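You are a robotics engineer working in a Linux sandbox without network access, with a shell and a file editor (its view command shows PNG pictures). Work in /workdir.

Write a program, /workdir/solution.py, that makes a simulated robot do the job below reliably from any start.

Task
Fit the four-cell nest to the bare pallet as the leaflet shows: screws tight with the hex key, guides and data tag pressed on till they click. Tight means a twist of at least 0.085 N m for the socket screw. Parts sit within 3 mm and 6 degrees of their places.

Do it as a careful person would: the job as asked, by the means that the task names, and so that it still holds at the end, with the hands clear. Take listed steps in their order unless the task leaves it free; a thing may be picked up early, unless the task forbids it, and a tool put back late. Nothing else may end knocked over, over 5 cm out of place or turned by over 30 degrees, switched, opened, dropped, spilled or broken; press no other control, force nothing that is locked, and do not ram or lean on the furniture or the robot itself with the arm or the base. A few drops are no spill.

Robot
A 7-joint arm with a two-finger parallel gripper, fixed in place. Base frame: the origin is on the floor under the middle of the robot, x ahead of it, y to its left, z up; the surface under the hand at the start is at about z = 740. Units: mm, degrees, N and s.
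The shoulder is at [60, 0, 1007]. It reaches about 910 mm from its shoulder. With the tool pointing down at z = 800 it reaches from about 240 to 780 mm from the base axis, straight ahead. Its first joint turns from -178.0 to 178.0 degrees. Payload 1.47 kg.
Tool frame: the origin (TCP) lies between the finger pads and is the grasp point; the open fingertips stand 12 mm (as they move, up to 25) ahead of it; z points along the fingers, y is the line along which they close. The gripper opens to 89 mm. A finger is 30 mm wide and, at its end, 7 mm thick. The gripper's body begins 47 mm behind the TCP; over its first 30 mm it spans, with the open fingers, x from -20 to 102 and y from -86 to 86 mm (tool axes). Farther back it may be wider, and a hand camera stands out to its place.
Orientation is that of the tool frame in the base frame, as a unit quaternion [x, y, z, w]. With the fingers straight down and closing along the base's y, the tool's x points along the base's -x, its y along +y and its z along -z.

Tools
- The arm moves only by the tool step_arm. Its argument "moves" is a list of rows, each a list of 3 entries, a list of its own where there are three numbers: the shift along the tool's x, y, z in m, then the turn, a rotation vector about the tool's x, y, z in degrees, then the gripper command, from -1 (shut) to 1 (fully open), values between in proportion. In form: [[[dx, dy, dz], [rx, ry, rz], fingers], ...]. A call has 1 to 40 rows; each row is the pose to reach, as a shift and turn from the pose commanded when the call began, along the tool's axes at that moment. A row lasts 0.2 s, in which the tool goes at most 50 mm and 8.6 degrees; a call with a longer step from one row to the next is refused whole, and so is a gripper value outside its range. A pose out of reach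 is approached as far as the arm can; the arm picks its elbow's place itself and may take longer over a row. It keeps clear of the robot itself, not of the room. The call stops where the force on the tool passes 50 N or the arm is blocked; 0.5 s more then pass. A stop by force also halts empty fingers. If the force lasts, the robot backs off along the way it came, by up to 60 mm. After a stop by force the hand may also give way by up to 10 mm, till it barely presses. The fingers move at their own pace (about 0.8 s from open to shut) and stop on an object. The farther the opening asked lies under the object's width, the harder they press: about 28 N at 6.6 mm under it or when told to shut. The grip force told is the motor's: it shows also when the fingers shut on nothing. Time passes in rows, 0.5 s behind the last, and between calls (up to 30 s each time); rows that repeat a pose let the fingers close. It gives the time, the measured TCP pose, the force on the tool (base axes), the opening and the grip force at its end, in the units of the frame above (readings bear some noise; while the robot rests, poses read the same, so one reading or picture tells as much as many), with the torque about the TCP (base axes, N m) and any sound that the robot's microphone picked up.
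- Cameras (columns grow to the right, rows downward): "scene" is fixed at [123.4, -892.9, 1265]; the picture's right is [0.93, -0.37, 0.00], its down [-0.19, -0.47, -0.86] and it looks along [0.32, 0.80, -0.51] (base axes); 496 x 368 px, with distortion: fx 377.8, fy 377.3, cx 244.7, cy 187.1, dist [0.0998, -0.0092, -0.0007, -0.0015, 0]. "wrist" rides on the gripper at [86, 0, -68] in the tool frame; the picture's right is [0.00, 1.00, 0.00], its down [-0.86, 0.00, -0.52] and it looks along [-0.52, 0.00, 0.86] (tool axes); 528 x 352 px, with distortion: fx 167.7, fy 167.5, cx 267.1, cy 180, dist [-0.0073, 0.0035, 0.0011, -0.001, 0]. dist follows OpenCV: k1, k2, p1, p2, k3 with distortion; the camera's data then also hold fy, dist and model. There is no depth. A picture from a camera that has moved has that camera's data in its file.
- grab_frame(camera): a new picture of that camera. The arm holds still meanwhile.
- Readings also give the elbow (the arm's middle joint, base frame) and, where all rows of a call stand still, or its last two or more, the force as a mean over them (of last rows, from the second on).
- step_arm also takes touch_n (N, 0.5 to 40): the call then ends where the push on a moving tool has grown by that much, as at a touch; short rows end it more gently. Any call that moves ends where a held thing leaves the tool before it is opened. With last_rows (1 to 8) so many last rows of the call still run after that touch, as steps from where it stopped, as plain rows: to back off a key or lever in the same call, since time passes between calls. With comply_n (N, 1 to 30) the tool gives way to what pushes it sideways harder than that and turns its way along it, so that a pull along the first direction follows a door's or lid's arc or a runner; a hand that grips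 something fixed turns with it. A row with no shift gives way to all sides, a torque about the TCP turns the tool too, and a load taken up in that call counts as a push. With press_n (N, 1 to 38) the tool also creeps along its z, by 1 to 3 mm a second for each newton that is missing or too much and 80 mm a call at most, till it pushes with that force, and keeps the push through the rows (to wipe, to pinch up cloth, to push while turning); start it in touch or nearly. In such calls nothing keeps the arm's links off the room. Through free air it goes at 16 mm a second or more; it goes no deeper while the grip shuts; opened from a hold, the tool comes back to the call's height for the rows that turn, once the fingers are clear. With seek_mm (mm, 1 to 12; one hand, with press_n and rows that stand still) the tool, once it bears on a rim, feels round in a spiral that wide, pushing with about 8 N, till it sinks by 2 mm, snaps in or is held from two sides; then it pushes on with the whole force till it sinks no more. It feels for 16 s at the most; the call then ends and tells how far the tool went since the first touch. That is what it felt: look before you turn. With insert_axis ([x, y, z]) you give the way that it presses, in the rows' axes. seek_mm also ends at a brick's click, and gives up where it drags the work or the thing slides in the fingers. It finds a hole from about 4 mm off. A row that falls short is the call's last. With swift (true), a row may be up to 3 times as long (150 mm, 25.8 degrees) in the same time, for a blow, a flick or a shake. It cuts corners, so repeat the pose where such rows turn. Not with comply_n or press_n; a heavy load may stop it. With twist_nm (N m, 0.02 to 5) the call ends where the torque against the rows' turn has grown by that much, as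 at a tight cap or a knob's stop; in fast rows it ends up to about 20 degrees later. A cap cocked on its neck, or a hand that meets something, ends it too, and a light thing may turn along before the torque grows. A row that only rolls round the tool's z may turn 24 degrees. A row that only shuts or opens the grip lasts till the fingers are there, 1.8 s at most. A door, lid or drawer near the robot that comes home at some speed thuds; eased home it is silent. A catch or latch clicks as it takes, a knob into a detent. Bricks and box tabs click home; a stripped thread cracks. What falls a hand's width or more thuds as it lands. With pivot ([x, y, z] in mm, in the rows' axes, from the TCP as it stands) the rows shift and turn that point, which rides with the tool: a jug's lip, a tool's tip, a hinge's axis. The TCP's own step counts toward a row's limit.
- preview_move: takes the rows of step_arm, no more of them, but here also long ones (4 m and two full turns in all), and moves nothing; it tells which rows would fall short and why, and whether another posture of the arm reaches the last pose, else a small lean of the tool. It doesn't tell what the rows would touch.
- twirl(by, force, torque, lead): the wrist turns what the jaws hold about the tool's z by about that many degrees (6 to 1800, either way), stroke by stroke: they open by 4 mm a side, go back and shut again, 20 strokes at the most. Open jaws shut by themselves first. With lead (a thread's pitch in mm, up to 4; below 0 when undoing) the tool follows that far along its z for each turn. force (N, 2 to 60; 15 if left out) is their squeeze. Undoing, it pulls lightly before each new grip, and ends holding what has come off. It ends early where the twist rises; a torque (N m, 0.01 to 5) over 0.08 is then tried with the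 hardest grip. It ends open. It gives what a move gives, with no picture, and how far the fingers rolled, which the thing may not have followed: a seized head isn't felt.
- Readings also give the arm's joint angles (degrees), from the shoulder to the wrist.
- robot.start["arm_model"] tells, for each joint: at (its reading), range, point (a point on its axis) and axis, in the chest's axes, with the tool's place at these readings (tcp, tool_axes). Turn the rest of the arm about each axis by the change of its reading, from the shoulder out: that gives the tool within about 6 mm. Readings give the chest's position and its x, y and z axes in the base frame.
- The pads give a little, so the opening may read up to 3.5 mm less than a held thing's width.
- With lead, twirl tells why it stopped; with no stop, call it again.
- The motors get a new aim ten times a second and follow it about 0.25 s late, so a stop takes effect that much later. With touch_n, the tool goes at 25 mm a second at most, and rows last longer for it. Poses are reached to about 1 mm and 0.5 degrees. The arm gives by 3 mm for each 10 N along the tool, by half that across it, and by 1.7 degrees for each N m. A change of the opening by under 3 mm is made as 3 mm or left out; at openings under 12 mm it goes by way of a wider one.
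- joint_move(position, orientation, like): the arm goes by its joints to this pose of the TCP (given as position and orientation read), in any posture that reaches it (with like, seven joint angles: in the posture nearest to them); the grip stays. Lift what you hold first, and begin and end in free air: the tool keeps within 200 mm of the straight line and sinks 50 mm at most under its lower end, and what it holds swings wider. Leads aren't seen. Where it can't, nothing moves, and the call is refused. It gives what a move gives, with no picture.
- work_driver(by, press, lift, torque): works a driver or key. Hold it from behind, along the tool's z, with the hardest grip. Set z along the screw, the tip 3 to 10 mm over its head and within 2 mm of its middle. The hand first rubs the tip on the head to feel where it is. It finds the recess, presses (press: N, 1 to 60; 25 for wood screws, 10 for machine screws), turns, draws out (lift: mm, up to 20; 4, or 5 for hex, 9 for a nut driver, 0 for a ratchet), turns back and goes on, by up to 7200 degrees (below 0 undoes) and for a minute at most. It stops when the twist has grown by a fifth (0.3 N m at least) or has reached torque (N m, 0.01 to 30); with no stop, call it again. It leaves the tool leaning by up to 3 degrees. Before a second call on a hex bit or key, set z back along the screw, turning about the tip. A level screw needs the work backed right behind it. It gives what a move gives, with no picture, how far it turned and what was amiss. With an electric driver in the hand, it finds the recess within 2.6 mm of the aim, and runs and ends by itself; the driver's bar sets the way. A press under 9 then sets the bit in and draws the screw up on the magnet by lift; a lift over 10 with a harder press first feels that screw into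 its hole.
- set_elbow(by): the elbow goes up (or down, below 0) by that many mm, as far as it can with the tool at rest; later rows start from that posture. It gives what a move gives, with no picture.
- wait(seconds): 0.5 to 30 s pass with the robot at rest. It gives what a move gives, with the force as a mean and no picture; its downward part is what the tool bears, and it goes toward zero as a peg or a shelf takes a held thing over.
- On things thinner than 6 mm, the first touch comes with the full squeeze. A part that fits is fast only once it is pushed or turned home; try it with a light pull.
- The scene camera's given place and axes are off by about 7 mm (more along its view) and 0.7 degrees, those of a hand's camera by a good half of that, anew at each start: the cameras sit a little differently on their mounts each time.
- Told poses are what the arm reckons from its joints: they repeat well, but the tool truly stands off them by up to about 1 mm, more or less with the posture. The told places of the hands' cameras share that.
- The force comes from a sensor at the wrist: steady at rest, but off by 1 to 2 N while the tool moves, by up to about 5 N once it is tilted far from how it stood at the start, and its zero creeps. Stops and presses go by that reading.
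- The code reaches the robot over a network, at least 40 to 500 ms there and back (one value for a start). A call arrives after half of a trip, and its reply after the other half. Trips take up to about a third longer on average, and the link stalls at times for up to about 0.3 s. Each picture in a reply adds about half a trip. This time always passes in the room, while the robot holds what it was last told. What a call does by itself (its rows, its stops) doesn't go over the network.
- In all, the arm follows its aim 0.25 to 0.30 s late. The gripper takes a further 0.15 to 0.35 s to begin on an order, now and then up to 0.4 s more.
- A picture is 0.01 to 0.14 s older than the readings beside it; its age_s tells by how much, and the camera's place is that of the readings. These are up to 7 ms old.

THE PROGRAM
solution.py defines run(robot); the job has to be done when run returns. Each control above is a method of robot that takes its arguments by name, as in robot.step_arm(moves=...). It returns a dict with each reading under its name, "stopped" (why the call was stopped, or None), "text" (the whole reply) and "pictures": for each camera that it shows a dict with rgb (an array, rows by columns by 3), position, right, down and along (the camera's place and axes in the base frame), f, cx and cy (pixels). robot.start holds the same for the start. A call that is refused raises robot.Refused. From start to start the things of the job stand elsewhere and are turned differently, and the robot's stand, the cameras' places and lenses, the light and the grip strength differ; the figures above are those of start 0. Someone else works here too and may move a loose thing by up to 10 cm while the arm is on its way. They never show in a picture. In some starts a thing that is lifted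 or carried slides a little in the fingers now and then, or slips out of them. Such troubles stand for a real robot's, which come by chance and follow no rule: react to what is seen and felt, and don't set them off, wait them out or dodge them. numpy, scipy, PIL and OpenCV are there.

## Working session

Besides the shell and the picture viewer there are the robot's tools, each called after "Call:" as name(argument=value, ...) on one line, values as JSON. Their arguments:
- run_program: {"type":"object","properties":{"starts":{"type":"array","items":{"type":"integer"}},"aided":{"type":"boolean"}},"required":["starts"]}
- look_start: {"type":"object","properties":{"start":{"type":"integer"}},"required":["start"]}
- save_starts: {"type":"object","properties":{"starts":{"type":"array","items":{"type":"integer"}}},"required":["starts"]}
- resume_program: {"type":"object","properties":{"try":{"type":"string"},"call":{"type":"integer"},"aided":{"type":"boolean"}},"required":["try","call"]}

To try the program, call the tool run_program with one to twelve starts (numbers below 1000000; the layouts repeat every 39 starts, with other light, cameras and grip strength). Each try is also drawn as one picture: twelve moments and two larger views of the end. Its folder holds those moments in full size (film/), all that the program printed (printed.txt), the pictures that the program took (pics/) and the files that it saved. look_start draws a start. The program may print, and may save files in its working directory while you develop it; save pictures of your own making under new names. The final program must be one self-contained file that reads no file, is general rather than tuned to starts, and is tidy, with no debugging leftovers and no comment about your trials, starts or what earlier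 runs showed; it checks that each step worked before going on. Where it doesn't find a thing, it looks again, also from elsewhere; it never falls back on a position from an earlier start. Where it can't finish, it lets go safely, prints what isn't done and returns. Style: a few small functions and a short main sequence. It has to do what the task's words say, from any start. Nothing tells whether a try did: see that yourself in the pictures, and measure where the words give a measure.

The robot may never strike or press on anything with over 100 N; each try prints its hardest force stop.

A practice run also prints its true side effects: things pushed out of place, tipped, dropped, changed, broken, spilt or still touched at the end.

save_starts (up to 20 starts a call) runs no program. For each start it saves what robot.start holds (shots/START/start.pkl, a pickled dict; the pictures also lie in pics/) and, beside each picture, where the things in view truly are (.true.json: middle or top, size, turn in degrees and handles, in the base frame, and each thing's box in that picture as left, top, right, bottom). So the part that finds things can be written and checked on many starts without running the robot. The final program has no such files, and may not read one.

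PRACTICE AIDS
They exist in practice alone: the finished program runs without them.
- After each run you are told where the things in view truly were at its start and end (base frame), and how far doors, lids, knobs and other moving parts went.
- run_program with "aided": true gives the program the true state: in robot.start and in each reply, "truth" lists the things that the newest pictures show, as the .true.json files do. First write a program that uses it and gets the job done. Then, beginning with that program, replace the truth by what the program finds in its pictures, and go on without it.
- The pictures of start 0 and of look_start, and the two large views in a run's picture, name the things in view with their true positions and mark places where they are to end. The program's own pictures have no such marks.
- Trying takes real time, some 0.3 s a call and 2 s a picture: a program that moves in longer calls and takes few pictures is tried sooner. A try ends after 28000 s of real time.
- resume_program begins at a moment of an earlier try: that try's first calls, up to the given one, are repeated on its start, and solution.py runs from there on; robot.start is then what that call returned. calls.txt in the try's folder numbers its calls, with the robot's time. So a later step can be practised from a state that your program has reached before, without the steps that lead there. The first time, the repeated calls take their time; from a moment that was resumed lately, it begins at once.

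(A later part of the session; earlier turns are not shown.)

```bash
cd /workdir && cat src/d_camera.py src/e_finding.py
```

```text
# ---------------------------------------------------------------- pictures

class View:
    """One picture of the hand camera, with the place that it was taken from."""

    def __init__(self, picture, opening, read_tool):
        self.rgb = picture['rgb'].astype(np.float32)
        self.smooth = cv2.GaussianBlur(self.rgb, (0, 0), 0.55)
        axes = np.array([picture['right'], picture['down'], picture['along']]).T
        self.told = self.camera = pose(picture['position'], Rotation.from_matrix(axes).as_matrix())
        self.focal = np.array([picture['f'], picture.get('fy', picture['f'])])
        self.centre = np.array([picture['cx'], picture['cy']])
        self.distortion = np.array(picture.get('dist', np.zeros(5)), float)
        self.opening, self.read_tool = opening, read_tool
        self.tool = self.hand = None
        self.images = {}

    def locate(self, mount, correction):
        """Take the told mount of the camera and the correction to it into account."""
        self.camera = self.told @ correction
        self.tool = self.told @ inverse(mount)
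        self.hand = (finger_boxes(self.opening) + PALM).grown(1.5).at(self.tool)
        return self

    @property
    def eye(self):
        return self.camera[:3, 3]

    def project(self, points, camera=None):
        camera = self.camera if camera is None else camera
        local = (points - camera[:3, 3]) @ camera[:3, :3]
        x, y = np.moveaxis(np.clip(local[..., :2] / np.maximum(local[..., 2:], 1e-3), -3, 3), -1, 0)
        k1, k2, p1, p2, k3 = self.distortion
        r = x * x + y * y
        gain = 1 + r * (k1 + r * (k2 + r * k3))
        bent = [x * gain + 2 * p1 * x * y + p2 * (r + 2 * x * x), y * gain + p1 * (r + 2 * y * y) + 2 * p2 * x * y]
        return np.stack(bent, -1) * self.focal + self.centre

    def rays(self, pixels):
        K = np.array([[self.focal[0], 0, self.centre[0]], [0, self.focal[1], self.centre[1]], [0, 0, 1]])
        flat = cv2.undistortPoints(np.reshape(pixels, (-1, 1, 2)).astype(float), K, self.distortion)[:, 0]
        return unit(np.c_[flat, np.ones(len(flat))]) @ self.camera[:3, :3].T

    def on_level(self, pixels, height):
        rays = self.rays(pixels)
        return self.eye + rays * ((height - self.eye[2]) / np.minimum(rays[:, 2], -1e-3))[:, None]

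    def shows(self, points, obstacles=None):
        """Which points are inside the picture, and hidden by neither the hand nor the obstacles."""
        pixels = self.project(points)
        inside = (pixels > 2).all(1) & (pixels < np.array(self.rgb.shape[1::-1]) - 3).all(1)
        blockers = self.hand if obstacles is None else self.hand + obstacles
        return inside & (blockers.ray_hits(self.eye, points) > 0.995)

    def image(self, mix):
        """A weighted sum of the colour channels."""
        if mix not in self.images:
            self.images[mix] = self.smooth @ np.float32(mix)
        return self.images[mix]

    def mask(self, hues):
        """Where the picture has a strong colour of these hues or, without hues, is black on a lighter ground."""
        if hues not in self.images:
            if hues is None:
                grey = self.image(GREY)
                found = grey < 0.55 * cv2.morphologyEx(grey, cv2.MORPH_CLOSE, np.ones((21, 21)))
            else:
                hue, strength, light = cv2.split(cv2.cvtColor(self.smooth / 255, cv2.COLOR_RGB2HSV))
                found = ((hue / 2 - hues[0]) % 180 < hues[1] - hues[0] + 1) & (strength > 0.4) & (light > 0.15)
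            self.images[hues] = np.pad(np.float32(found[1:-1, 1:-1]), 1)
        return self.images[hues]


GREY = (1 / 3, 1 / 3, 1 / 3)


def sample(image, pixels, method=cv2.INTER_LINEAR):
    """The image's values at a two-dimensional array of pixel positions."""
    return cv2.remap(image, pixels.astype(np.float32), None, method, borderMode=cv2.BORDER_REPLICATE)


def measure_dot(view, frame, dot, search):
    """The pixel at the middle of a dark hole that is expected at dot = (x, y, z, radius), or None."""
    radius, cell = dot[3], 0.4
    ticks = np.arange(-(search + radius + 4), search + radius + 4, cell)
    grid = np.stack([*np.meshgrid(ticks, ticks), np.zeros((len(ticks),) * 2)], -1)
    patch = sample(view.image(GREY), view.project(apply(frame, grid + dot[:3])), cv2.INTER_CUBIC)
    smooth = cv2.GaussianBlur(patch, (0, 0), radius / 2 / cell)
    middle = grid.reshape(-1, 3)[np.where(distance(grid, 0) < search, smooth, np.inf).argmin()]
    for _ in range(3):
        r = distance(grid, middle)
        ring = (r > radius + 2.5) & (r < radius + 4)
        terms = grid + Z
        darkness = 1 - patch / np.maximum(terms @ np.linalg.lstsq(terms[ring], patch[ring], rcond=None)[0], 1)
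        depth = np.percentile(darkness[r < radius], 80)
        if depth < 0.25 or darkness[ring].std() > 0.12 * depth:
            return None
        weight = np.clip((darkness / depth - 0.15) / 0.6, 0, 1) * (r < radius + 2.5)
        middle = np.tensordot(weight, grid, 2) / weight.sum()
    if abs(np.sqrt(weight.sum() / np.pi) * cell - radius) > 1.0:
        return None
    return view.project(apply(frame, dot[:3] + middle))


def measure_dots(view, frame, dots, search=3.0, obstacles=None):
    """The holes of a pattern that the view shows: their places in the frame, and their pixels."""
    shown = view.shows(apply(frame, dots[:, :3] + Z), obstacles)
    pairs = [(dot[:3], measure_dot(view, frame, dot, search)) for dot in dots[shown]]
    pairs = [pair for pair in pairs if pair[1] is not None]
    return np.reshape([p[0] for p in pairs], (-1, 3)), np.reshape([p[1] for p in pairs], (-1, 2))


def dark_spots(view, height):
    """Places on a level where the picture has a small dark spot on a lighter ground."""
    grey = view.image(GREY)
    ground = cv2.morphologyEx(grey, cv2.MORPH_CLOSE, cv2.getStructuringElement(cv2.MORPH_ELLIPSE, (13, 13)))
    _, _, stats, middles = cv2.connectedComponentsWithStats(((grey < 0.7 * ground) & (ground > 70)).astype(np.uint8))
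    middles = middles[1:][stats[1:, 2:4].max(1) < 16]
    if not len(middles):
        return np.zeros((0, 3))
    places = view.on_level(middles, height)
    return places[distance(places, view.eye) < 700]


def aligned(view, frame, dots, reach=25.0):
    """The frame, shifted so that as many of its holes as possible fall on the view's dark spots."""
    places = apply(frame, dots[:, :3])
    shifts = (dark_spots(view, places[0, 2])[:, None] - places).reshape(-1, 3)
    shifts = shifts[distance(shifts, 0) < reach]
    agree = distance(shifts[:, None], shifts) < 3.5
    if agree.sum(1).max(initial=0) < 3:
        return frame
    return pose(shifts[agree[agree.sum(1).argmax()]].mean(0)) @ frame


def find_pattern(spots, dots, height, spare, tolerance=4.0):
    """The level frame, at that height, that lays the pattern on the spots with few holes to spare."""
    model, found = dots[:, 0] + 1j * dots[:, 1], spots[:, 0] + 1j * spots[:, 1]
    best, best_cost = None, np.inf
    pairs = sorted(itertools.combinations(range(len(model)), 2), key=lambda p: -abs(model[p[0]] - model[p[1]]))
    for i, j in pairs[:10]:
        spans = found[None] - found[:, None]
        a, b = np.nonzero(np.abs(np.abs(spans) / abs(model[j] - model[i]) - 1) < 0.04)
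        laid = found[a, None] + (spans[a, b] / (model[j] - model[i]))[:, None] * (model - model[i])
        for guess in laid:
            misses = np.abs(guess[:, None] - found)
            near = misses.min(1) < tolerance
            cost = np.minimum(misses.min(1), tolerance).sum() + tolerance * (~near).sum()
            if (~near).sum() <= spare and cost < best_cost:
                best, best_cost = (model[near], found[misses.argmin(1)[near]]), cost
    if best is None:
        return None
    spin = np.angle(np.vdot(best[0] - best[0].mean(), best[1] - best[1].mean()))
    origin = best[1].mean() - np.exp(1j * spin) * best[0].mean()
    return pose((origin.real, origin.imag, height)) @ turn(Z * np.degrees(spin))


# ---------------------------------------------------------------- finding parts in pictures

CELL = 2.0
EDGE_BIAS = 0.25    # pixels by which blur makes a part look smaller
FREE = np.array([0.05, 0.05, 0.05, 0.02, 0.02, 0.02])
RESTING = np.array([0.05, 0.05, 1e5, 1e5, 1e5, 0.02])


def outline(view, kind, T, obstacles):
    """The visible points of the part's outline, and the outline's normals there in the picture."""
    hulls, points, normals = [], [], []
    for solid in kind.solids[:kind.shown]:
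        corners = apply(T, solid)
        pixels = np.float32(view.project(corners))
        order = cv2.convexHull(pixels, returnPoints=False)[:, 0]
        after = np.roll(order, -1)
        sides = pixels[after] - pixels[order]
        ends = np.cumsum(distance(sides, 0) + 1e-6)
        along = (np.arange(48) + 0.5) / 48 * ends[-1]
        i = np.searchsorted(ends, along)
        back = ((ends[i] - along) / (distance(sides[i], 0) + 1e-6))[:, None]
        points.append(back * corners[order[i]] + (1 - back) * corners[after[i]])
        normals.append(unit(sides[i] + 1e-9) @ [[0, -1], [1, 0]])
        hulls.append(pixels[order])
    points, normals = np.vstack(points), np.vstack(normals)
    keep = view.shows(points + 1.5 * unit(view.eye - T[:3, 3]) + Z, obstacles)
    if len(hulls) > 1:
        beside = view.project(points) + normals
        keep &= [all(cv2.pointPolygonTest(hull, tuple(p), False) < 0 for hull in hulls) for p in beside]
    return points[keep], normals[keep]


def edges(view, kind, T, obstacles, reach):
    """Along the outline: how it moves with the pose, how far off the picture's edge is, and how clear that is."""
    points, normals = outline(view, kind, T, obstacles)
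    if len(points) < 12:
        return np.zeros((0, 6)), np.zeros(0), np.zeros(0), np.zeros(0)
    pixels = view.project(points)
    slopes = np.stack([np.sum((view.project(points + axis) - pixels) * normals, 1) for axis in (X, Y, Z)], 1)
    scale = np.median(distance(slopes, 0))
    span = max(2.0, reach * scale)
    steps = np.arange(-np.ceil(span) - 2, np.ceil(span) + 2.1, 0.5)
    profile = sample(view.smooth, pixels[:, None] + steps[:, None] * normals[:, None], cv2.INTER_CUBIC).clip(0)
    likeness = np.log(profile + 8) @ kind.mix
    leaves = np.clip((likeness[:, :-6] - likeness[:, 6:] - 0.1) / 0.25, 0, 1)
    change, steps = distance(profile[:, 2:-4], profile[:, 4:-2]), steps[3:-3] + EDGE_BIAS
    best = (leaves * change * np.exp(-0.5 * (steps / span) ** 2))[:, 1:-1].argmax(1) + 1
    before, peak, after = (change[np.arange(len(best)), best + k] for k in (-1, 0, 1))
    offsets = steps[best] + np.clip(0.25 * (before - after) / np.minimum(before - 2 * peak + after, -1e-9), -0.5, 0.5)
    clear = leaves[np.arange(len(best)), best]
    motion = np.hstack([slopes, np.radians(np.cross(points - T[:3, 3], slopes))])
    return motion, offsets, clear, np.exp(-(offsets / (0.5 + 0.7 * scale)) ** 2)


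def fit_outline(kind, T, views, obstacles, stiffness, reaches=(6, 4, 3, 2, 1.5)):
    """The part whose outline lies best on the pictures' edges, starting from the pose T."""
    for reach in reaches:
        motion, offsets, clear, near = map(np.concatenate, zip(*[edges(v, kind, T, obstacles, reach) for v in views]))
        step = np.zeros(6)
        for _ in range(3):
            weighted = motion.T * (clear / (1 + ((offsets - motion @ step) / (0.4 * reach)) ** 2))
            step = np.linalg.solve(weighted @ motion + np.diag(stiffness), weighted @ offsets)
        T = nudged(T, step)
    return Part(kind, T, np.sum(clear * near) / (len(near) + 6))


def best_views(views, kind, T, obstacles, count=4):
    """The views that show most of the part from nearest by."""
    worth = [len(outline(view, kind, T, obstacles)[0]) / distance(view.eye, T[:3, 3]) for view in views]
    return [views[i] for i in np.argsort(worth)[::-1][:count]]


def agreement(kind, views, points, obstacles):
    """For a map of points: the share of the views that see the kind's colour there."""
    votes = np.array([sample(view.mask(kind.hues), view.project(points)) for view in views])
    likely = votes.sum(0) > 0.5
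    shown = np.array([view.shows(points[likely], obstacles) for view in views])
    share = np.zeros(likely.shape, np.float32)
    share[likely] = (votes[:, likely] * shown).sum(0) / (shown.sum(0) + 0.3)
    return share


def footprint(kind, T):
    """A filter that answers 1 to the part's shape from above, and less to larger shapes."""
    middle = int(kind.size * 0.7 / CELL) + 5
    inside = np.zeros((2 * middle + 1,) * 2, np.uint8)
    for solid in kind.solids[:kind.shown]:
        corners = apply(T, solid)[:, :2]
        corners = ((corners - unit(corners - corners.mean(0))) / CELL + middle) * 16
        cv2.fillConvexPoly(inside, cv2.convexHull(np.int32(corners)), 1, shift=4)
    ring = cv2.dilate(inside, np.ones((7, 7))) - cv2.dilate(inside, np.ones((3, 3)))
    return np.float32(inside / inside.sum() - 0.6 * ring / ring.sum())


def settle(kind, guesses, views, supports, obstacles):
    """The best fit from resting poses; a leaning pose is taken only where it is clearly better."""
    views = best_views(views, kind, guesses[0], obstacles)
    fits = sorted((fit_outline(kind, T, views, obstacles, RESTING) for T in guesses), key=lambda part: -part.match)
    if fits[0].match > 0.3 and len(views) > 1:
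        for part in fits[:2]:
            fits.append(fit_outline(kind, part.pose, views, obstacles, FREE, (4, 3, 2, 1.5, 1.5)))
            fits[-1].match -= 0.06
    for part in fits:
        may_be_in_hole = part.pose[2, 2] > 0.85
        points = apply(part.pose, kind.solids[0] if may_be_in_hole else kind.points)
        sunk = (supports.grown([-2.5, -2.5, 0]).top(points) - points[:, 2]).max()
        if sunk > 2.5 or part.boxes().gap(obstacles) > 3.5:
            part.match = 0.0
        part.pose = raised(part.pose, max(0.0, sunk))
    return max(fits, key=lambda part: part.match)


def find_coloured(kind, count, views, ground, supports, obstacles):
    """Up to count parts of a kind on the ground, a map of points in rows along y and columns along x."""
    frame = turn(Z * heading(ground[0, 1] - ground[0, 0]))
    share = agreement(kind, views, ground + Z * (4 if kind.hues is None else 13), obstacles)
    laid = [[turn(Z * yaw) @ rest for yaw in range(0, 15 if kind.is_round and abs(rest[2, 2]) > 0.9 else 360, 15)]
            for rest in kind.rests]
    answers = [np.array([cv2.filter2D(share, -1, footprint(kind, T)) for T in poses]) for poses in laid]
    best = np.max([answer.max(0) for answer in answers], 0)
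    parts = []
    for _ in range(count + 8):
        if best.max() < 0.3 or sum(part.match > 0.65 for part in parts) >= count:
            break
        away = distance(ground[..., :2], ground.reshape(-1, 3)[best.argmax(), :2])
        near = away < 0.4 * kind.size
        guesses = []
        for poses, answer in zip(laid, answers):
            i, j = np.unravel_index(answer[:, near].argmax(), (len(poses), near.sum()))
            guesses += [pose(ground[near][j]) @ frame @ poses[k] for k in {i, (i + len(poses) // 2) % len(poses)}]
        part = settle(kind, guesses, views, supports, obstacles)
        best[away < 0.3 * kind.size] = 0
        if part.match > 0.45 and all(part.boxes().gap(other.boxes()) > -4 for other in parts):
            parts.append(part)
            covered = cv2.convexHull(np.int32(apply(inverse(pose(ground[0, 0]) @ frame) @ part.pose, kind.points)[:, :2] / CELL))
            covered = cv2.dilate(cv2.fillConvexPoly(np.zeros(best.shape), covered, 1), np.ones((5, 5))) > 0
            for answer in answers + [best]:
                answer[..., covered] = 0
    return sorted(parts, key=lambda part: -part.match)[:count]


def fit_rail(T, views, obstacles):
    """The rail whose holes lie best on those in the pictures, starting from the pose T."""
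    for search in (8.0, 3.0):
        seen = [(view, *measure_dots(view, T, RAIL_DOTS, search, obstacles)) for view in views]

        def misfit(step):
            errors = [(view.project(apply(nudged(T, step), points)) - pixels).ravel() for view, points, pixels in seen]
            return np.concatenate(errors + [step * [0.01, 0.01, 0.1, 0.3, 0.3, 0.01]])

        fit = least_squares(misfit, np.zeros(6), loss='soft_l1', f_scale=0.4)
        T = nudged(T, fit.x)
    holes = {tuple(point) for _, points, _ in seen for point in points}
    return Part(RAIL, T, len(holes) / 6 * (np.median(np.abs(fit.fun)) < 0.7))


def find_rails(count, views, levels, obstacles):
    """Up to count rails that lie on one of the levels."""
    rails = []
    for level, view in itertools.product(levels, views):
        spots = dark_spots(view, level + RAIL_HEIGHT)
        while len(rails) < count:
            for rail in rails:
                spots = spots[np.abs(apply(inverse(rail.pose), spots)[:, :2] / [130, 20]).max(1) > 1]
            T = find_pattern(spots, RAIL_DOTS, level + RAIL.seat, spare=1, tolerance=2.5)
            rail = None if T is None else fit_rail(T, best_views(views, RAIL, T, obstacles), obstacles)
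            if rail is None or rail.match < 0.8 or any(rail.boxes().gap(other.boxes()) < -3 for other in rails):
                break
            rails.append(rail)
    return rails


def find_leaflet(views, ground):
    """The leaflet's pose, from where its lower edge ends the green mat."""
    green = np.zeros(ground.shape[:2], np.float32)
    for view in views:
        light = view.image(GREY)
        mat = np.pad(np.float32((view.image((-1, 1, 0)) > 0.13 * light) & (light > 40))[1:-1, 1:-1], 1)
        green = np.maximum(green, sample(mat, view.project(ground)))
    middle = 130
    x, y = np.meshgrid(*[np.arange(-middle, middle + 1) * CELL] * 2)
    best = (0, None)
    for yaw in np.arange(-25, 25.1, 0.5):
        along, back = np.moveaxis(np.stack([x, y], -1) @ turn(Z * yaw)[:2, :2], -1, 0)
        depth = np.minimum(210 - np.abs(along), back)
        rim = np.float32(-np.sign(depth) * (np.abs(depth) < 10) * (back < 60))
        answer = cv2.filter2D(green, -1, 2 * rim / np.abs(rim).sum())
        if answer.max() > best[0]:
            place = ground.reshape(-1, 3)[answer.argmax()]
            best = (answer.max(), pose(place) @ turn(Z * (yaw + heading(ground[0, 1] - ground[0, 0]))))
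    return best[1] if best[0] > 0.55 else None
```

```bash
cd /workdir && cat src/f_arm.py src/g_station.py
```

```text
# ---------------------------------------------------------------- moving the arm

class Dropped(Trouble):
    """The held thing has left the fingers."""


class Arm:
    """The robot, moved by poses in the base frame."""

    def __init__(self, robot):
        self.robot = robot
        self.model = Kinematics(robot.start)
        self.take(robot.start)
        self.aim = self.tool
        self.opening = FULL_OPENING
        self.load = None        # the held part, with its pose in the tool's frame
        self.held_width = 0.0
        self.mount = inverse(self.tool) @ View(robot.start['pictures']['wrist'], self.width, self.tool).told
        self.correction = np.eye(4)

    def take(self, reply):
        self.tool = pose(reply['position'], Rotation.from_quat(reply['orientation']).as_matrix())
        self.joints = np.array(reply['joint angles'], float)
        self.width = reply['width']
        self.force = np.array(reply['wrist_force'], float)
        self.twist = reply['moment'][2]
        self.text = reply['text']
        return reply['stopped']

    def call(self, control, **arguments):
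        """Run one of the robot's controls; returns why it stopped, or None."""
        try:
            stopped = self.take(getattr(self.robot, control)(**arguments))
        except self.robot.Refused as refusal:
            raise Trouble(f'{control} was refused: {refusal}') from None
        if stopped:
            self.aim = self.tool
        if self.load is not None and self.width < self.held_width - 3:
            self.load = None
            raise Dropped('it slipped out of the fingers')
        return stopped

    def row(self, goal):
        return [(apply(inverse(self.aim), goal[:3, 3]) / 1000).tolist(), rotation_between(self.aim, goal).tolist(),
                float(np.clip(2 * self.opening / FULL_OPENING - 1, -1, 1))]

    def rows(self, goals, stride):
        rows, last = [], self.aim
        for goal in goals:
            spin = rotation_between(last, goal)
            count = int(max(distance(goal[:3, 3], last[:3, 3]) / stride, np.linalg.norm(spin) / 8)) + 1
            for part in np.arange(1, count + 1) / count:
                place = last[:3, 3] + part * (goal[:3, 3] - last[:3, 3])
                rows.append(self.row(pose(place, (last @ turn(spin * part))[:3, :3])))
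            last = goal
        return rows

    def move(self, *goals, stride=40.0, touch=None):
        """Go through the goals on straight lines. Returns False where it stopped at a touch."""
        rows = self.rows(goals, stride)
        self.aim = goals[-1]
        stopped = self.call('step_arm', moves=rows, **({'touch_n': touch} if touch else {}))
        if stopped and 'as much as was asked' not in stopped:
            raise Trouble(f'the arm stopped: {stopped}')
        return not stopped

    def rise(self, height, stride=40.0):
        self.move(raised(self.aim, height), stride=stride)

    def grip(self, opening):
        self.opening = opening
        self.call('step_arm', moves=[self.row(self.aim)])

    def press(self, force, seconds=1.0, seek=None):
        """Push straight down with a force, feeling round for a hole if seek is given."""
        options = {'seek_mm': seek} if seek else {}
        self.call('step_arm', moves=[self.row(self.aim)] * round(seconds * 5), press_n=force,
                  insert_axis=(-Z @ self.aim[:3, :3]).tolist(), **options)
        self.aim = self.tool

    def roll(self, angle, step, wait=0, **options):
        """Turn about the tool's z, by step degrees a row, after so many rows of waiting."""
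        turns = np.r_[np.zeros(wait), np.linspace(0, angle, int(abs(angle) / step) + 2)[1:]]
        shut = self.row(self.aim)[2]
        stopped = self.call('step_arm', moves=[[[0, 0, 0], [0, 0, float(by)], shut] for by in turns], **options)
        self.aim = self.tool
        return stopped

    def look(self):
        picture = self.robot.grab_frame(camera='wrist')['pictures']['wrist']
        return View(picture, self.width, self.tool).locate(self.mount, self.correction)

    def body(self):
        hand = hand_boxes(self.width)
        return hand if self.load is None else hand + self.load.boxes()

    def clearance(self, q, obstacles):
        """How far hand, load and wrist keep from the obstacles in each posture."""
        return np.minimum(self.body().at(self.model.forward(q)[0]).gap(obstacles),
                          self.model.wrist_boxes(q).gap(obstacles))

    def route(self, joints, obstacles):
        """Postures that lead to the given one, over the obstacles."""
        ends = np.array([self.joints, joints])
        tools = self.model.forward(ends)[0]
        margin = min(18.0, self.clearance(ends, obstacles).min() - 3)
        outwards = (tools[:, :3, 3] - self.model.shoulder) * [1, 1, 0]
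        excess = np.linalg.norm(outwards, axis=1) - 430
        heights = (0, 40, 90, 160, 240)
        ways = []
        for lifts in sorted(itertools.product(heights, repeat=2), key=sum):
            if max(lifts) not in [way[0] for way in ways]:
                lift = max(lifts)
                above = tools.copy()
                above[:, :3, 3] += lift * Z - unit(outwards) * np.clip(excess, -lift / 2, lift / 2)[:, None]
                ways.append((lift, *self.model.solve(above, ends)))
            over = [(q[i], strain[i]) for i in (0, 1) for lift, q, strain in ways if lift == lifts[i] > 0]
            if all(np.isfinite(strain) for _, strain in over):
                stops = [ends[0]] + [q for q, _ in over] + [ends[1]]
                path = np.vstack([np.linspace(a, b, int(np.abs(b - a).max() / 3) + 4) for a, b in zip(stops, stops[1:])])
                if self.clearance(path, obstacles).min() >= margin:
                    return stops[1:]
        raise Trouble('there is no clear way')

    def swing(self, joints, goal=None):
        """Go by the joints, in halves where the tool would swing far out or sink."""
        tools = self.model.forward(np.linspace(self.joints, joints, 13))[0]
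        places = tools[:, :3, 3]
        if (distance(places, np.linspace(places[0], places[-1], 13)).max() > 120
                or places[:, 2].min() < places[[0, -1], 2].min() - 30):
            self.swing((self.joints + joints) / 2)
            return self.swing(joints, goal)
        self.aim = tools[-1] if goal is None else goal
        try:
            stopped = self.call('joint_move', position=self.aim[:3, 3].tolist(), like=joints.tolist(),
                                orientation=Rotation.from_matrix(self.aim[:3, :3]).as_quat().tolist())
        except Trouble:
            self.aim = self.tool
            raise
        if stopped:
            raise Trouble(f'the arm stopped: {stopped}')

    def travel(self, goal, obstacles, joints=None):
        if joints is None:
            (joints,), (strain,) = self.model.solve(goal)
            if not np.isfinite(strain):
                raise Trouble('the pose is out of reach')
        *over, _ = self.route(joints, obstacles)
        for stop in over:
            self.swing(stop)
        self.swing(joints, goal)


# ---------------------------------------------------------------- the station: where it is, and looking at it

# Where the camera stands (x, y, z) and what it looks at (x, y), in the pallet's frame.
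CALIBRATION_VIEWS = [((150, -110, 170), (150, -30)), ((60, 0, 150), (130, 0)),
                     ((150, 80, 150), (150, 10)), ((230, 0, 190), (140, 0))]
SURVEY_VIEWS = [((40, -200, 260), (30, -110)), ((250, -200, 230), (240, -120)), ((430, -160, 230), (410, -80)),
                ((400, 170, 230), (390, 90)), ((245, 120, 200), (245, 50)), ((0, 170, 240), (0, 90)),
                ((-380, 120, 270), (-380, 20)), ((-300, -200, 270), (-320, -110))]
NOOK_VIEWS = [((362, -110, 150), (364, -60)), ((366, -20, 190), (364, -40)), ((245, -80, 170), (245, -40)),
              ((245, 20, 170), (245, 50)), ((460, 0, 190), (420, 10)), ((340, 120, 170), (350, 80))]
FURTHER_VIEWS = [((x, y, 200), (x, y + 30)) for x, y in
                 ((500, -200), (300, -220), (100, -220), (-100, -220), (-300, -220), (-500, -200), (-500, 0), (-500, 200),
                  (-300, 200), (-260, 0), (-120, 140), (0, -40), (120, 140), (300, 220), (500, 200), (540, 0))]


class Station:
    """The fixed things on the bench."""

    def __init__(self, arm):
        self.arm = arm
        self.pallet = self.rack = self.leaflet = None
        x, y, _ = arm.model.shoulder
        self.robot_boxes = Boxes.of((x - 70, x + 70, y - 70, y + 70, 600, 1080))

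    @property
    def bench_top(self):
        return self.pallet[2, 3] - PALLET_HEIGHT

    def supports(self):
        """Everything fixed that a part can lie on."""
        boxes = (PALLET_BODY + Boxes.of((-1000, 1500, -260, 800, -100, -PALLET_HEIGHT))).at(self.pallet)
        return boxes if self.rack is None else boxes + RACK_BODY.at(self.rack)

    def surroundings(self):
        """Everything else that is fixed, and the room that is not the robot's."""
        beyond = Boxes.of((-900, -680, -400, 800, -30, 800), (600, 1500, -260, 800, -30, 110), (-900, 900, 560, 800, -30, 800))
        if self.leaflet is None:
            leaflet = Boxes.of((-330, 330, 0, 100, 0, 330)).at(self.pallet @ pose((0, 135, -30)) @ turn(-X * 25))
        else:
            leaflet = LEAFLET_BOXES.at(self.leaflet)
        return self.robot_boxes + (PALLET_PINS + beyond).at(self.pallet) + leaflet

    def ground(self, x0, x1, y0, y1):
        """A map of points on the bench and on what is fixed to it, between limits in the pallet's frame."""
        x, y = np.meshgrid(np.arange(x0, x1, CELL), np.arange(y0, y1, CELL))
        points = apply(self.pallet, np.stack([x, y, 0 * x], -1))
        points[..., 2] = np.maximum(self.supports().top(points), self.bench_top)
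        return points

    def view_from(self, eyes, eye_costs, target, obstacles):
        """Bring the camera to the best of the eyes that the arm can get to, and take a picture of the target."""
        arm = self.arm
        turns = list(itertools.product(range(0, 360, 20), (0, -20, -38)))
        tools = np.tile([tool_axes(side, tilt) for side, tilt in turns], (len(eyes), 1, 1))
        cost = (eye_costs[:, None] + np.abs(turns)[:, 1] / 60).ravel()
        eyes = np.repeat(eyes, len(turns), 0)
        tools[:, :3, 3] = eyes - tools[:, :3, :3] @ arm.mount[:3, 3]
        sight = np.einsum('ni,nij->nj', unit(target - eyes), (tools @ arm.mount)[:, :3, :3])
        off_centre = angle_between(sight, unit(Z - 0.3 * Y))
        usable = (off_centre < 30) & (sight[:, 1] < 0.08) & np.isfinite(cost)
        usable[usable] = arm.body().at(tools[usable]).gap(obstacles) > 18
        tools, cost = tools[usable], (cost + off_centre / 15)[usable]
        if len(tools):
            q, strain = arm.model.solve(tools)
            cost += np.where(arm.clearance(q, obstacles) > 15, strain, np.inf) + np.abs(q - arm.joints).max(1) / 200
        for i in [i for i in np.argsort(cost) if np.isfinite(cost[i])][:3]:
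            try:
                arm.travel(tools[i], obstacles, q[i])
                return arm.look()
            except Dropped:
                raise
            except Trouble as trouble:
                print('another viewpoint is needed:', trouble)
        raise Trouble('there is no viewpoint')

    def view_near(self, eye, target, obstacles):
        pulls = np.array([0, 50, 110, 180, -50])
        inwards = unit((self.arm.model.shoulder - eye) * [1, 1, 0])
        return self.view_from(eye + pulls[:, None] * inwards, np.abs(pulls) / 40, target, obstacles)

    def views_from(self, viewpoints, obstacles):
        """Pictures from those of the viewpoints, given in the pallet's frame, that the arm can get to."""
        views = []
        for eye, target in viewpoints:
            try:
                views.append(self.view_near(apply(self.pallet, eye), apply(self.pallet, (*target, -20)), obstacles))
            except Trouble as trouble:
                print('a viewpoint is left out:', trouble)
        return views

    def close_views(self, target, obstacles, blockers, count=2):
        """Pictures of the target from near by and from different sides."""
        ways = np.array([apply(turn(Z * side) @ turn(Y * slant), Z) for side in range(0, 360, 30) for slant in (15, 32, 48)])
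        ranges = np.repeat([140, 175, 220, 280], len(ways))
        ways = np.tile(ways, (4, 1))
        eyes = target + ways * ranges[:, None]
        around = target + 8 * np.array([X, -X, Y, -Y]) + 4 * Z
        cost = ranges / 60 + np.array([4 * np.mean(blockers.ray_hits(eye, around) < 0.93) for eye in eyes])
        cost += np.abs(angle_between(ways, Z) - 32) / 30
        views = []
        for _ in range(count):
            views.append(self.view_from(eyes, cost, target, obstacles))
            cost = cost + np.maximum(0, 55 - angle_between(ways, unit(views[-1].eye - target))) / 8
        return views

    def search_pallet(self):
        """Find the pallet's pattern of holes, looking round the bench as far as needed."""
        view, level = self.arm.look(), BENCH_TOP + PALLET_HEIGHT
        unknown = self.robot_boxes + Boxes.of((-2000, 2000, -2000, 2000, 0, BENCH_TOP + 200))
        for reach, bearing in itertools.product((520, 380), (0, 45, -45, 22, -22, 75, -75)):
            self.pallet = find_pattern(dark_spots(view, level), PALLET_DOTS, level, spare=1)
            if self.pallet is not None:
                return
            target = apply(turn(Z * bearing), (reach, 0, level))
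            view = self.view_near(apply(turn(Z * bearing), (reach + 40, 0, level + 350)), target, unknown)
        raise Trouble('the pallet is not to be seen')

    def search_rack(self, views):
        for view in views:
            spots = dark_spots(view, self.bench_top + RACK_DOTS[0, 2])
            spots = spots[np.abs(apply(inverse(self.pallet), spots)[:, :2] / [225, 125]).max(1) > 1]
            self.rack = find_pattern(spots, RACK_DOTS, self.bench_top, spare=0, tolerance=2.5)
            if self.rack is not None:
                return
        raise Trouble('the rack is not to be seen')

    def search_leaflet(self, views):
        ground = self.ground(-420, 420, 130, 420)
        ground[..., 2] = self.bench_top
        self.leaflet = find_leaflet(views, ground)
        if self.leaflet is None:
            raise Trouble('the leaflet is not to be seen')

    def feel_pallet(self):
        """Measure the height of the pallet's top with the fingertips."""
        arm = self.arm
        spot = self.pallet @ pose((140, -70, fingertip(0))) @ tool_axes(90)
        arm.opening = 0
        arm.travel(raised(spot, 90), self.supports() + self.surroundings())
        arm.grip(0)
        arm.move(raised(spot, 12))
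        touched = not arm.move(raised(spot, -8), stride=1.5, touch=2.0)
        height = arm.tool[2, 3] - fingertip(0)
        arm.opening = FULL_OPENING
        arm.move(raised(spot, 90))
        if not touched or abs(height - self.pallet[2, 3]) > 6:
            raise Trouble('the top of the pallet is not where it was seen')
        self.pallet[2, 3] = height

    def calibrate(self, views):
        """Fit the camera's error and the poses of pallet and rack to the holes seen in the views."""
        arm = self.arm
        mounts = np.array([inverse(view.read_tool) @ view.told for view in views])
        arm.mount = pose(np.median(mounts[:, :3, 3], 0), Rotation.from_matrix(mounts[:, :3, :3]).mean().as_matrix())
        for reach in (25.0, 0.0):
            patterns = [(self.pallet, PALLET_DOTS)] + ([] if self.rack is None else [(self.rack, RACK_DOTS)])
            seen = [(view, i, *measure_dots(view, aligned(view, frame, dots, reach), dots))
                    for view in views for i, (frame, dots) in enumerate(patterns)]

            def placed(x):
                frames = [nudged(frame, np.r_[x[6 + 3 * i:8 + 3 * i], 0, 0, 0, x[8 + 3 * i]])
                          for i, (frame, _) in enumerate(patterns)]
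                return arm.correction @ nudged(np.eye(4), x[:6]), frames

            def misfit(x):
                correction, frames = placed(x)
                errors = [(view.project(apply(frames[i], points), view.told @ correction) - pixels).ravel()
                          for view, i, points, pixels in seen]
                return np.concatenate(errors + [0.01 * x])

            fit = least_squares(misfit, np.zeros(12), loss='soft_l1', f_scale=0.3, x_scale='jac')
            arm.correction, frames = placed(fit.x)
            self.pallet, self.rack = frames[0], frames[1] if self.rack is not None else None
            for view in views:
                view.locate(arm.mount, arm.correction)
        if sum(len(points) for *_, points, _ in seen) < 14 or np.median(np.abs(fit.fun)) > 0.5:
            raise Trouble('the camera could not be calibrated')
```

```bash
cd /workdir && cat src/h_planning.py src/i_stock.py
```

```text
# ---------------------------------------------------------------- planning grasps

LEANS = np.arange(-180, 180, 7.5)
APPROACH = 45.0


class Holds:
    """The ways to pinch a part across one width: tool poses in its frame, by lean and by place on the pads."""

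    def __init__(self, width, axes, middle, patch, across, depths, least=0.4, extra=0.0, firm=True):
        self.width, self.firm = width, firm
        spots = [(s * x, 0, fingertip(width) - depth) for x in across for s in (-1, 1)[x == 0:] for depth in depths]
        self.poses = np.array([[pose(middle) @ axes @ tool_axes(0, lean) @ pose(np.negative(spot)) for spot in spots]
                               for lean in LEANS])
        contact = apply(pose(middle) @ axes, [(x, 0, z) for x in np.linspace(-1, 1, 9) * patch[0]
                                              for z in np.linspace(-1, 1, 9) * patch[1]])
        on_pad = np.einsum('aoij,nj->aoni', inverse(self.poses)[..., :3, :], np.c_[contact, np.ones(len(contact))])
        depth = fingertip(width) - on_pad[..., 2]
        inset = np.minimum(PAD_HALF_WIDTH - np.abs(on_pad[..., 0]), np.minimum(depth, 36 - depth))
        cover = np.clip(inset / 2.5, 0, 1).mean(-1)
        cover /= cover.max()
        self.costs = np.where(cover >= least, extra + 2.5 * (1 - cover) + np.abs(spots)[:, 0] / 40, np.inf)


ACROSS, LENGTHWISE, ENDWISE, REVERSED = np.eye(4), turn(Z * 90), turn(X * 90), turn(Z * 180)
HOLDS = {
    RAIL: [Holds(28, ACROSS, (x, 0, 0), (20, 11), (0,), (2, 7, 12), 0.5, abs(x) / 25) for x in (0, -25, 25, -50, 50)],
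    GUIDE: [Holds(18, ACROSS, (0, 0, -2), (22, 18), (0, 12), (-6, 0, 6, 12), 0.3),
            Holds(64, LENGTHWISE, (0, 0, -2), (9, 18), (0, 6, 11, 16), (-4, 0, 3, 6, 9, 13), 0.25),
            Holds(40, ENDWISE, (0, 0, 0), (22, 5), (0, 12), (2, 6, 12), 0.3, 0.5)],
    TAG: [Holds(32, ACROSS, (0, 0, 0), (0, 7), (0, 6, 9, 11), (3, 4.5, 6, 10, 14)),
          Holds(16, ENDWISE, (0, 0, 0), (10, 10), (0,), (3, 8, 13), 0.3, 0.5)],
    PEG: [Holds(20, ACROSS, (0, 0, 4), (0, 11), (0, 5, 8, 11), (0, 3, 5, 8, 12))],
    POST: [Holds(16, ACROSS, (0, 0, 3), (0, 8), (0, 5, 8, 10, 12), (0, 3, 4.5, 6, 9, 12))],
    SCREW: [Holds(10, ACROSS, (0, 0, 14), (0, 3), (0, 7, 10, 11, 12, 13), (1.4, 2, 2.6, 3.2, 3.8, 4.4, 6)),
            Holds(10, ACROSS, (0, 0, 2), (0, 4), (0, 7, 11, 13), (1, 1.6, 2.2, 2.8, 3.4), extra=1.5, firm=False),
            Holds(34, ENDWISE, (0, 0, 0), (0, 0), (0, 7, 10, 12, 13), (1, 1.6, 2.2, 2.8, 3.4), extra=1.5, firm=False)],
    KEY: [Holds(18, axes, (0, 0, 43), (20, 6), (0,), (4, 8, 14)) for axes in (ACROSS, ACROSS @ REVERSED)]
         + [Holds(72, axes, (0, 0, 43), (6, 6), (0, 6, 10), (3, 5, 8, 12), 0.4, 0.5)
            for axes in (LENGTHWISE, LENGTHWISE @ REVERSED)]}


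@dataclass
class Plan:
    """A move of a part with one grasp."""
    cost: float
    width: float
    opening: float
    start: np.ndarray       # poses of the part
    goal: np.ndarray
    hold: np.ndarray        # the tool's pose in the part's frame
    joints: tuple           # postures at the start and the goal
    firm: bool              # whether the hold is good enough for fitting


@dataclass
class Scene:
    """What a plan has to keep clear of."""
    supports: Boxes
    others: Boxes

    def penalty(self, hand, tools):
        """Zero where the hand has room at the tool poses and above them; infinite where it has none."""
        cost = np.full(len(tools), np.inf)
        free = hand.at(tools).gap(self.supports.grown([1.3, 1.3, 0]), 1.0) > 0.3
        if free.any():
            way = np.array([raised(tools[free], height) for height in (0, 12, 26, APPROACH)])
            gap = np.minimum(hand.at(way).gap(self.others, 6.0).min(0),
                             hand.at(raised(tools[free], 6)).gap(self.supports, 6.0))
            cost[free] = np.where(gap > 1.2, ((6 - gap) / 3.5) ** 2, np.inf)
        return cost


def alike(kind, T, step=15):
    """The poses that are as good as T for the part. The key is to end turned as it began."""
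    if not kind.is_round:
        return np.array([T] if kind is KEY else [T, T @ REVERSED])
    level = np.degrees(np.arctan2(-T[2, 0], T[2, 1])) if abs(T[2, 2]) < 0.99 else 0
    return np.array([T @ turn(Z * (level + spin)) for spin in range(0, 360, step)])


def postures(model, frames, holds, scene):
    """For each frame and lean: the arm's posture, and a cost that is infinite where there is none."""
    tools = frames[:, None] @ holds.poses[:, holds.costs.min(0).argmin()]
    tilt = np.degrees(np.arctan2(-tools[..., 2, 0], -tools[..., 2, 2]))
    roll = np.abs(np.degrees(np.arcsin(tools[..., 2, 1].clip(-1, 1))))
    usable = (tilt > -72) & (tilt < 54) & (roll < 28)
    joints, cost = np.zeros((*tilt.shape, 7)), np.full(tilt.shape, np.inf)
    if usable.any():
        joints[usable], strain = model.solve(tools[usable])
        clear = model.wrist_boxes(joints[usable]).gap(scene.supports + scene.others) > 5
        cost[usable] = np.where(clear, strain, np.inf) + (tilt[usable] / 55) ** 2 + roll[usable] / 8
    return joints, cost


def plan_move(model, kind, starts, goals, scene, firm=True, limit=np.inf):
    """The best move from one of the starts to one of the goals, or None; both are (poses, costs)."""
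    best = None
    (starts, start_costs), (goals, goal_costs) = starts, goals
    for holds in [holds for holds in HOLDS[kind] if holds.firm or not firm]:
        pick_joints, pick_cost = postures(model, starts, holds, scene)
        if not np.isfinite(pick_cost).any():
            continue
        put_joints, put_cost = postures(model, goals, holds, scene)
        pick_cost, put_cost = (pick_cost.T + start_costs).T, (put_cost.T + goal_costs).T
        bounds = holds.costs + (pick_cost.min(0) + put_cost.min(0))[:, None]
        openings = [min(holds.width + extra, FULL_OPENING) for extra in (15, 7)]
        hands = [hand_boxes(holds.width, opening) for opening in openings]
        for lean, spot in zip(*np.unravel_index(np.argsort(bounds, None), bounds.shape)):
            if bounds[lean, spot] >= limit:
                break
            hold = holds.poses[lean, spot]
            i, k = np.flatnonzero(np.isfinite(pick_cost[:, lean])), np.flatnonzero(np.isfinite(put_cost[:, lean]))
            picks = scene.penalty(hands[1], starts[i] @ hold) + 0.7
            if not np.isfinite(picks).any():
                continue
            picks = np.array([scene.penalty(hands[0], starts[i] @ hold), picks])
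            puts = scene.penalty(hands[1], goals[k] @ hold) + put_cost[k, lean]
            swing = np.abs(pick_joints[i, None, lean] - put_joints[k, lean]).max(-1) / 400
            total = holds.costs[lean, spot] + (picks.min(0) + pick_cost[i, lean])[:, None] + puts + swing
            a, b = np.unravel_index(total.argmin(), total.shape)
            if total[a, b] < limit:
                limit = total[a, b] - 0.25
                best = Plan(total[a, b], holds.width, openings[picks[:, a].argmin()], starts[i[a]], goals[k[b]], hold,
                            (pick_joints[i[a], lean], put_joints[k[b], lean]), holds.firm)
    return best


# ---------------------------------------------------------------- planning pushes

PUSH_LENGTHS = np.arange(0, 73, 6.0)


@dataclass
class Push:
    """A push with a fingertip, which brings a part out of a nook."""
    cost: float
    opening: float
    start: np.ndarray       # tool poses
    end: np.ndarray
    joints: np.ndarray
    on_shank: bool          # the fingertip draws a screw along by the underside of its head


def push_worth(model, part, way, scene):
    """For each length of a push: how much room it wins for the part; -inf once the part meets something."""
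    floor = apply(part.pose, part.kind.points)[:, 2].min()
    walls = (scene.supports + scene.others).above(floor + 1.5)
    shifts = np.array([pose(length * way) for length in PUSH_LENGTHS])
    places = part.place + shifts[:, :3, 3]
    column = sum((part.boxes().at(pose(Z * height)) for height in range(10, 100, 10)), part.boxes())
    room = column.at(shifts).gap(walls, 28.0) - np.maximum(0, distance(places, model.shoulder) - 700) / 2
    gaps = part.boxes().at(shifts).gap(walls)
    free = (gaps > min(gaps[0], 0.5) - 1) & np.isfinite(scene.supports.top(places + 30 * way))
    worth = room - room[0] + np.minimum(PUSH_LENGTHS, 36) / 10 - PUSH_LENGTHS / 30
    return np.where(np.logical_and.accumulate(free) & (PUSH_LENGTHS > 10), worth, -np.inf)


def push_starts(part, way, opening, turns, on_shank):
    """Tool poses with a fingertip behind the part or on a screw's shank, and how badly they bear on it."""
    points = apply(part.pose, part.kind.points) - part.place
    fingers = np.array(list(itertools.product(np.linspace(-1, 1, 7) * PAD_HALF_WIDTH,
                                              np.outer((-1, 1), (opening / 2, opening / 2 + 7)).ravel(),
                                              fingertip(opening) - np.arange(0, 20, 2.5))))
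    aside = np.cross(Z, way)
    poses, costs = [], []
    for T in turns:
        tip = apply(T, fingers)
        lowest = tip[:, 2].min()
        across, front = tip[tip[:, 2] < lowest + 5] @ aside, (tip[tip[:, 2] < lowest + 9] @ way).max()
        if on_shank:
            spot = apply(part.pose, (0, 0, 6)) + 3 * Z - front * way
        else:
            spot = part.place + (points[:, 2].min() + 1.2) * Z + ((points @ way).min() - front - 2.5) * way
        for offset in np.linspace(across.min() + 1, across.max() - 1, 5):
            poses.append(pose(spot - offset * aside - lowest * Z) @ T)
            costs.append(8 / (2 + min(offset - across.min(), across.max() - offset)))
    return np.array(poses), np.array(costs)


def plan_push(model, part, yaw, scene):
    """The push that gives the part most room, or None. Edges near by are taken to run along yaw."""
    sides = yaw + np.arange(0, 360, 22.5)
    ways = [(turn(Z * side)[:3, 0], False) for side in sides]
    if part.kind is SCREW and abs(part.pose[2, 2]) < 0.5:
        ways.append((unit(part.pose[:3, 2] * [1, 1, 0]), True))
    worths = [push_worth(model, part, way, scene) + np.random.uniform(-1, 1) for way, _ in ways]
    best, obstacles = Push(np.inf, 0, None, None, None, False), scene.supports + scene.others
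    for k in sorted(range(len(ways)), key=lambda k: -worths[k].max()):
        way, on_shank = ways[k]
        for opening, rolls in ((0, (0,)), (50, (-16, 16))):
            if 3 - worths[k].max() + opening / 50 >= best.cost:
                break
            turns = [tool_axes(side, tilt) @ turn(X * roll) for side in sides for tilt in (0, -25, 25, -40, -55) for roll in rolls]
            hand = hand_boxes(opening)
            tools, costs = push_starts(part, way, opening, turns, on_shank)
            costs += scene.penalty(hand, tools) + opening / 50 + angle_between(tools[:, :3, 2], -Z) / 25
            tools, costs = tools[np.isfinite(costs)], costs[np.isfinite(costs)]
            if len(tools):
                paths = np.array([pose((length + 3) * way) for length in PUSH_LENGTHS]) @ tools[:, None]
                free = hand.at(paths.reshape(-1, 4, 4)).gap(obstacles.grown([1, 1, 0]), 1.0).reshape(paths.shape[:2]) > 0
                worth = np.where(np.logical_and.accumulate(free, 1), worths[k], -np.inf)
                ends = paths[np.arange(len(paths)), worth.argmax(1)]
                joints, strain = model.solve(raised(tools, APPROACH))
                costs += strain + model.solve(tools, joints)[1] + model.solve(ends, joints)[1] - worth.max(1)
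                costs[model.wrist_boxes(joints).gap(obstacles, 80.0) < 10] = np.inf
                i = costs.argmin()
                if costs[i] < best.cost:
                    best = Push(costs[i], opening, tools[i], ends[i], joints[i], on_shank)
    return best if np.isfinite(best.cost) else None


# ---------------------------------------------------------------- keeping track of the parts

COUNTS = {RAIL: 2, KEY: 1, GUIDE: 2, TAG: 1, PEG: 1, POST: 4, SCREW: 4}
WHOLE_BENCH = (-620, 620, -260, 380)


class Stock(Station):
    """The station with the parts that lie about and those that are fitted."""

    def __init__(self, arm):
        super().__init__(arm)
        self.loose, self.fitted = [], []

    def supports(self):
        return sum((part.boxes() for part in self.fitted if part.kind is RAIL), super().supports())

    def scene(self, without=None):
        parts = [part for part in self.loose + self.fitted if part is not without]
        boxes = [part.boxes() for part in parts if part.kind is not RAIL or part in self.loose]
        return Scene(self.supports(), sum(boxes, self.surroundings()))

    def obstacles(self, without=None):
        scene = self.scene(without)
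        return scene.supports + scene.others

    def blockers(self, without=None):
        """What can hide a part from the camera."""
        boxes = [part.boxes().grown(0.5) for part in self.loose + self.fitted if part is not without]
        return sum(boxes, super().supports() + PALLET_PINS.at(self.pallet) + LEAFLET_BOXES.at(self.leaflet))

    def set_up(self):
        """Find the fixed things, calibrate the camera on them, and find the parts."""
        self.search_pallet()
        self.feel_pallet()
        unknown = self.supports() + self.surroundings() + Boxes.of((230, 600, -200, 200, -30, 85)).at(self.pallet)
        views = self.views_from(CALIBRATION_VIEWS, unknown)
        self.calibrate(views)
        views += self.views_from(SURVEY_VIEWS, unknown)
        self.search_rack(views)
        self.calibrate(views)
        self.search_leaflet(views)
        self.search(views, WHOLE_BENCH)

    def missing(self, kind):
        return COUNTS[kind] - sum(part.kind is kind for part in self.loose + self.fitted)

    def find(self, kind, count, views, limits):
        blockers = self.blockers()
        if not views:
            return []
        if kind is RAIL:
            return find_rails(count, views, self.bench_top + np.array([0, 30, 42]), blockers)
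        if kind is KEY:
            standing = self.rack @ KEY_STAND
            key = fit_outline(KEY, standing, best_views(views, KEY, standing, blockers), blockers, RESTING)
            if key.match > 0.4:
                return [key]
        return find_coloured(kind, count, views, self.ground(*limits), self.supports(), blockers)

    def search(self, views, limits):
        for kind in COUNTS:
            if self.missing(kind) > 0:
                self.loose += self.find(kind, self.missing(kind), views, limits)

    def limits_round(self, place, reach):
        x, y, _ = apply(inverse(self.pallet), place)
        return x - reach, x + reach, y - reach, y + reach

    def measure(self, part, views):
        """Bring the part's pose up to date; returns False where it is no longer there."""
        blockers = self.blockers(part)
        if part.kind is RAIL:
            found = [fit_rail(part.pose, views, blockers)]
        else:
            ground = self.ground(*self.limits_round(part.place, part.kind.size / 2 + 20))
            found = [settle(part.kind, [part.pose], views, self.supports(), blockers)]
            found[0].match -= 0.03
            found += find_coloured(part.kind, 1, views, ground, self.supports(), blockers) if part.kind is not KEY else []
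        best = max(found, key=lambda other: other.match)
        if best.match > 0.45:
            part.pose, part.match = best.pose, best.match
        return best.match > 0.45

    def look_round(self, place, blockers):
        """Look closely at a place, and bring what is known of the parts there up to date."""
        views = self.close_views(place, self.obstacles(), blockers)
        for part in sorted(self.loose, key=lambda part: distance(part.place, place)):
            in_view = all(view.shows(part.place[None], self.blockers(part))[0] for view in views)
            away = distance(part.place, place)
            if (away < 1 or in_view and away < 100 + part.kind.size / 2) and not self.measure(part, views):
                self.loose.remove(part)
        self.search(views, self.limits_round(place, 220))

    def inspect(self, part):
        """The part as it lies now; where it has gone, the nearest of its kind is looked at."""
        for _ in range(3):
            self.look_round(part.place, self.blockers(part))
            if part in self.loose:
                return part
            place, others = part.place, [other for other in self.loose if other.kind is part.kind]
            part = min(others, key=lambda other: distance(other.place, place), default=None)
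            if part is None or distance(part.place, place) > 150:
                self.look_for_missing(place)
                break
        raise Trouble('it is no longer where it was seen')

    def look_for_missing(self, first_place, kind=None):
        """Look round a place; for a kind, go on over the whole bench till a part of it is found."""
        wanted = list(COUNTS) if kind is None else [kind]
        before = sum(map(self.missing, wanted))
        x, y, _ = apply(inverse(self.pallet), first_place)
        near = [((x + dx, y + dy, 230), (x + dx / 2, y + dy / 2)) for dx, dy in ((-80, -80), (80, -80), (0, 60))]
        rounds = [near] if kind is None else [near, NOOK_VIEWS, SURVEY_VIEWS, FURTHER_VIEWS]
        for viewpoints in rounds:
            if sum(map(self.missing, wanted)) == before > 0:
                self.search(self.views_from(viewpoints, self.obstacles()), WHOLE_BENCH)
```

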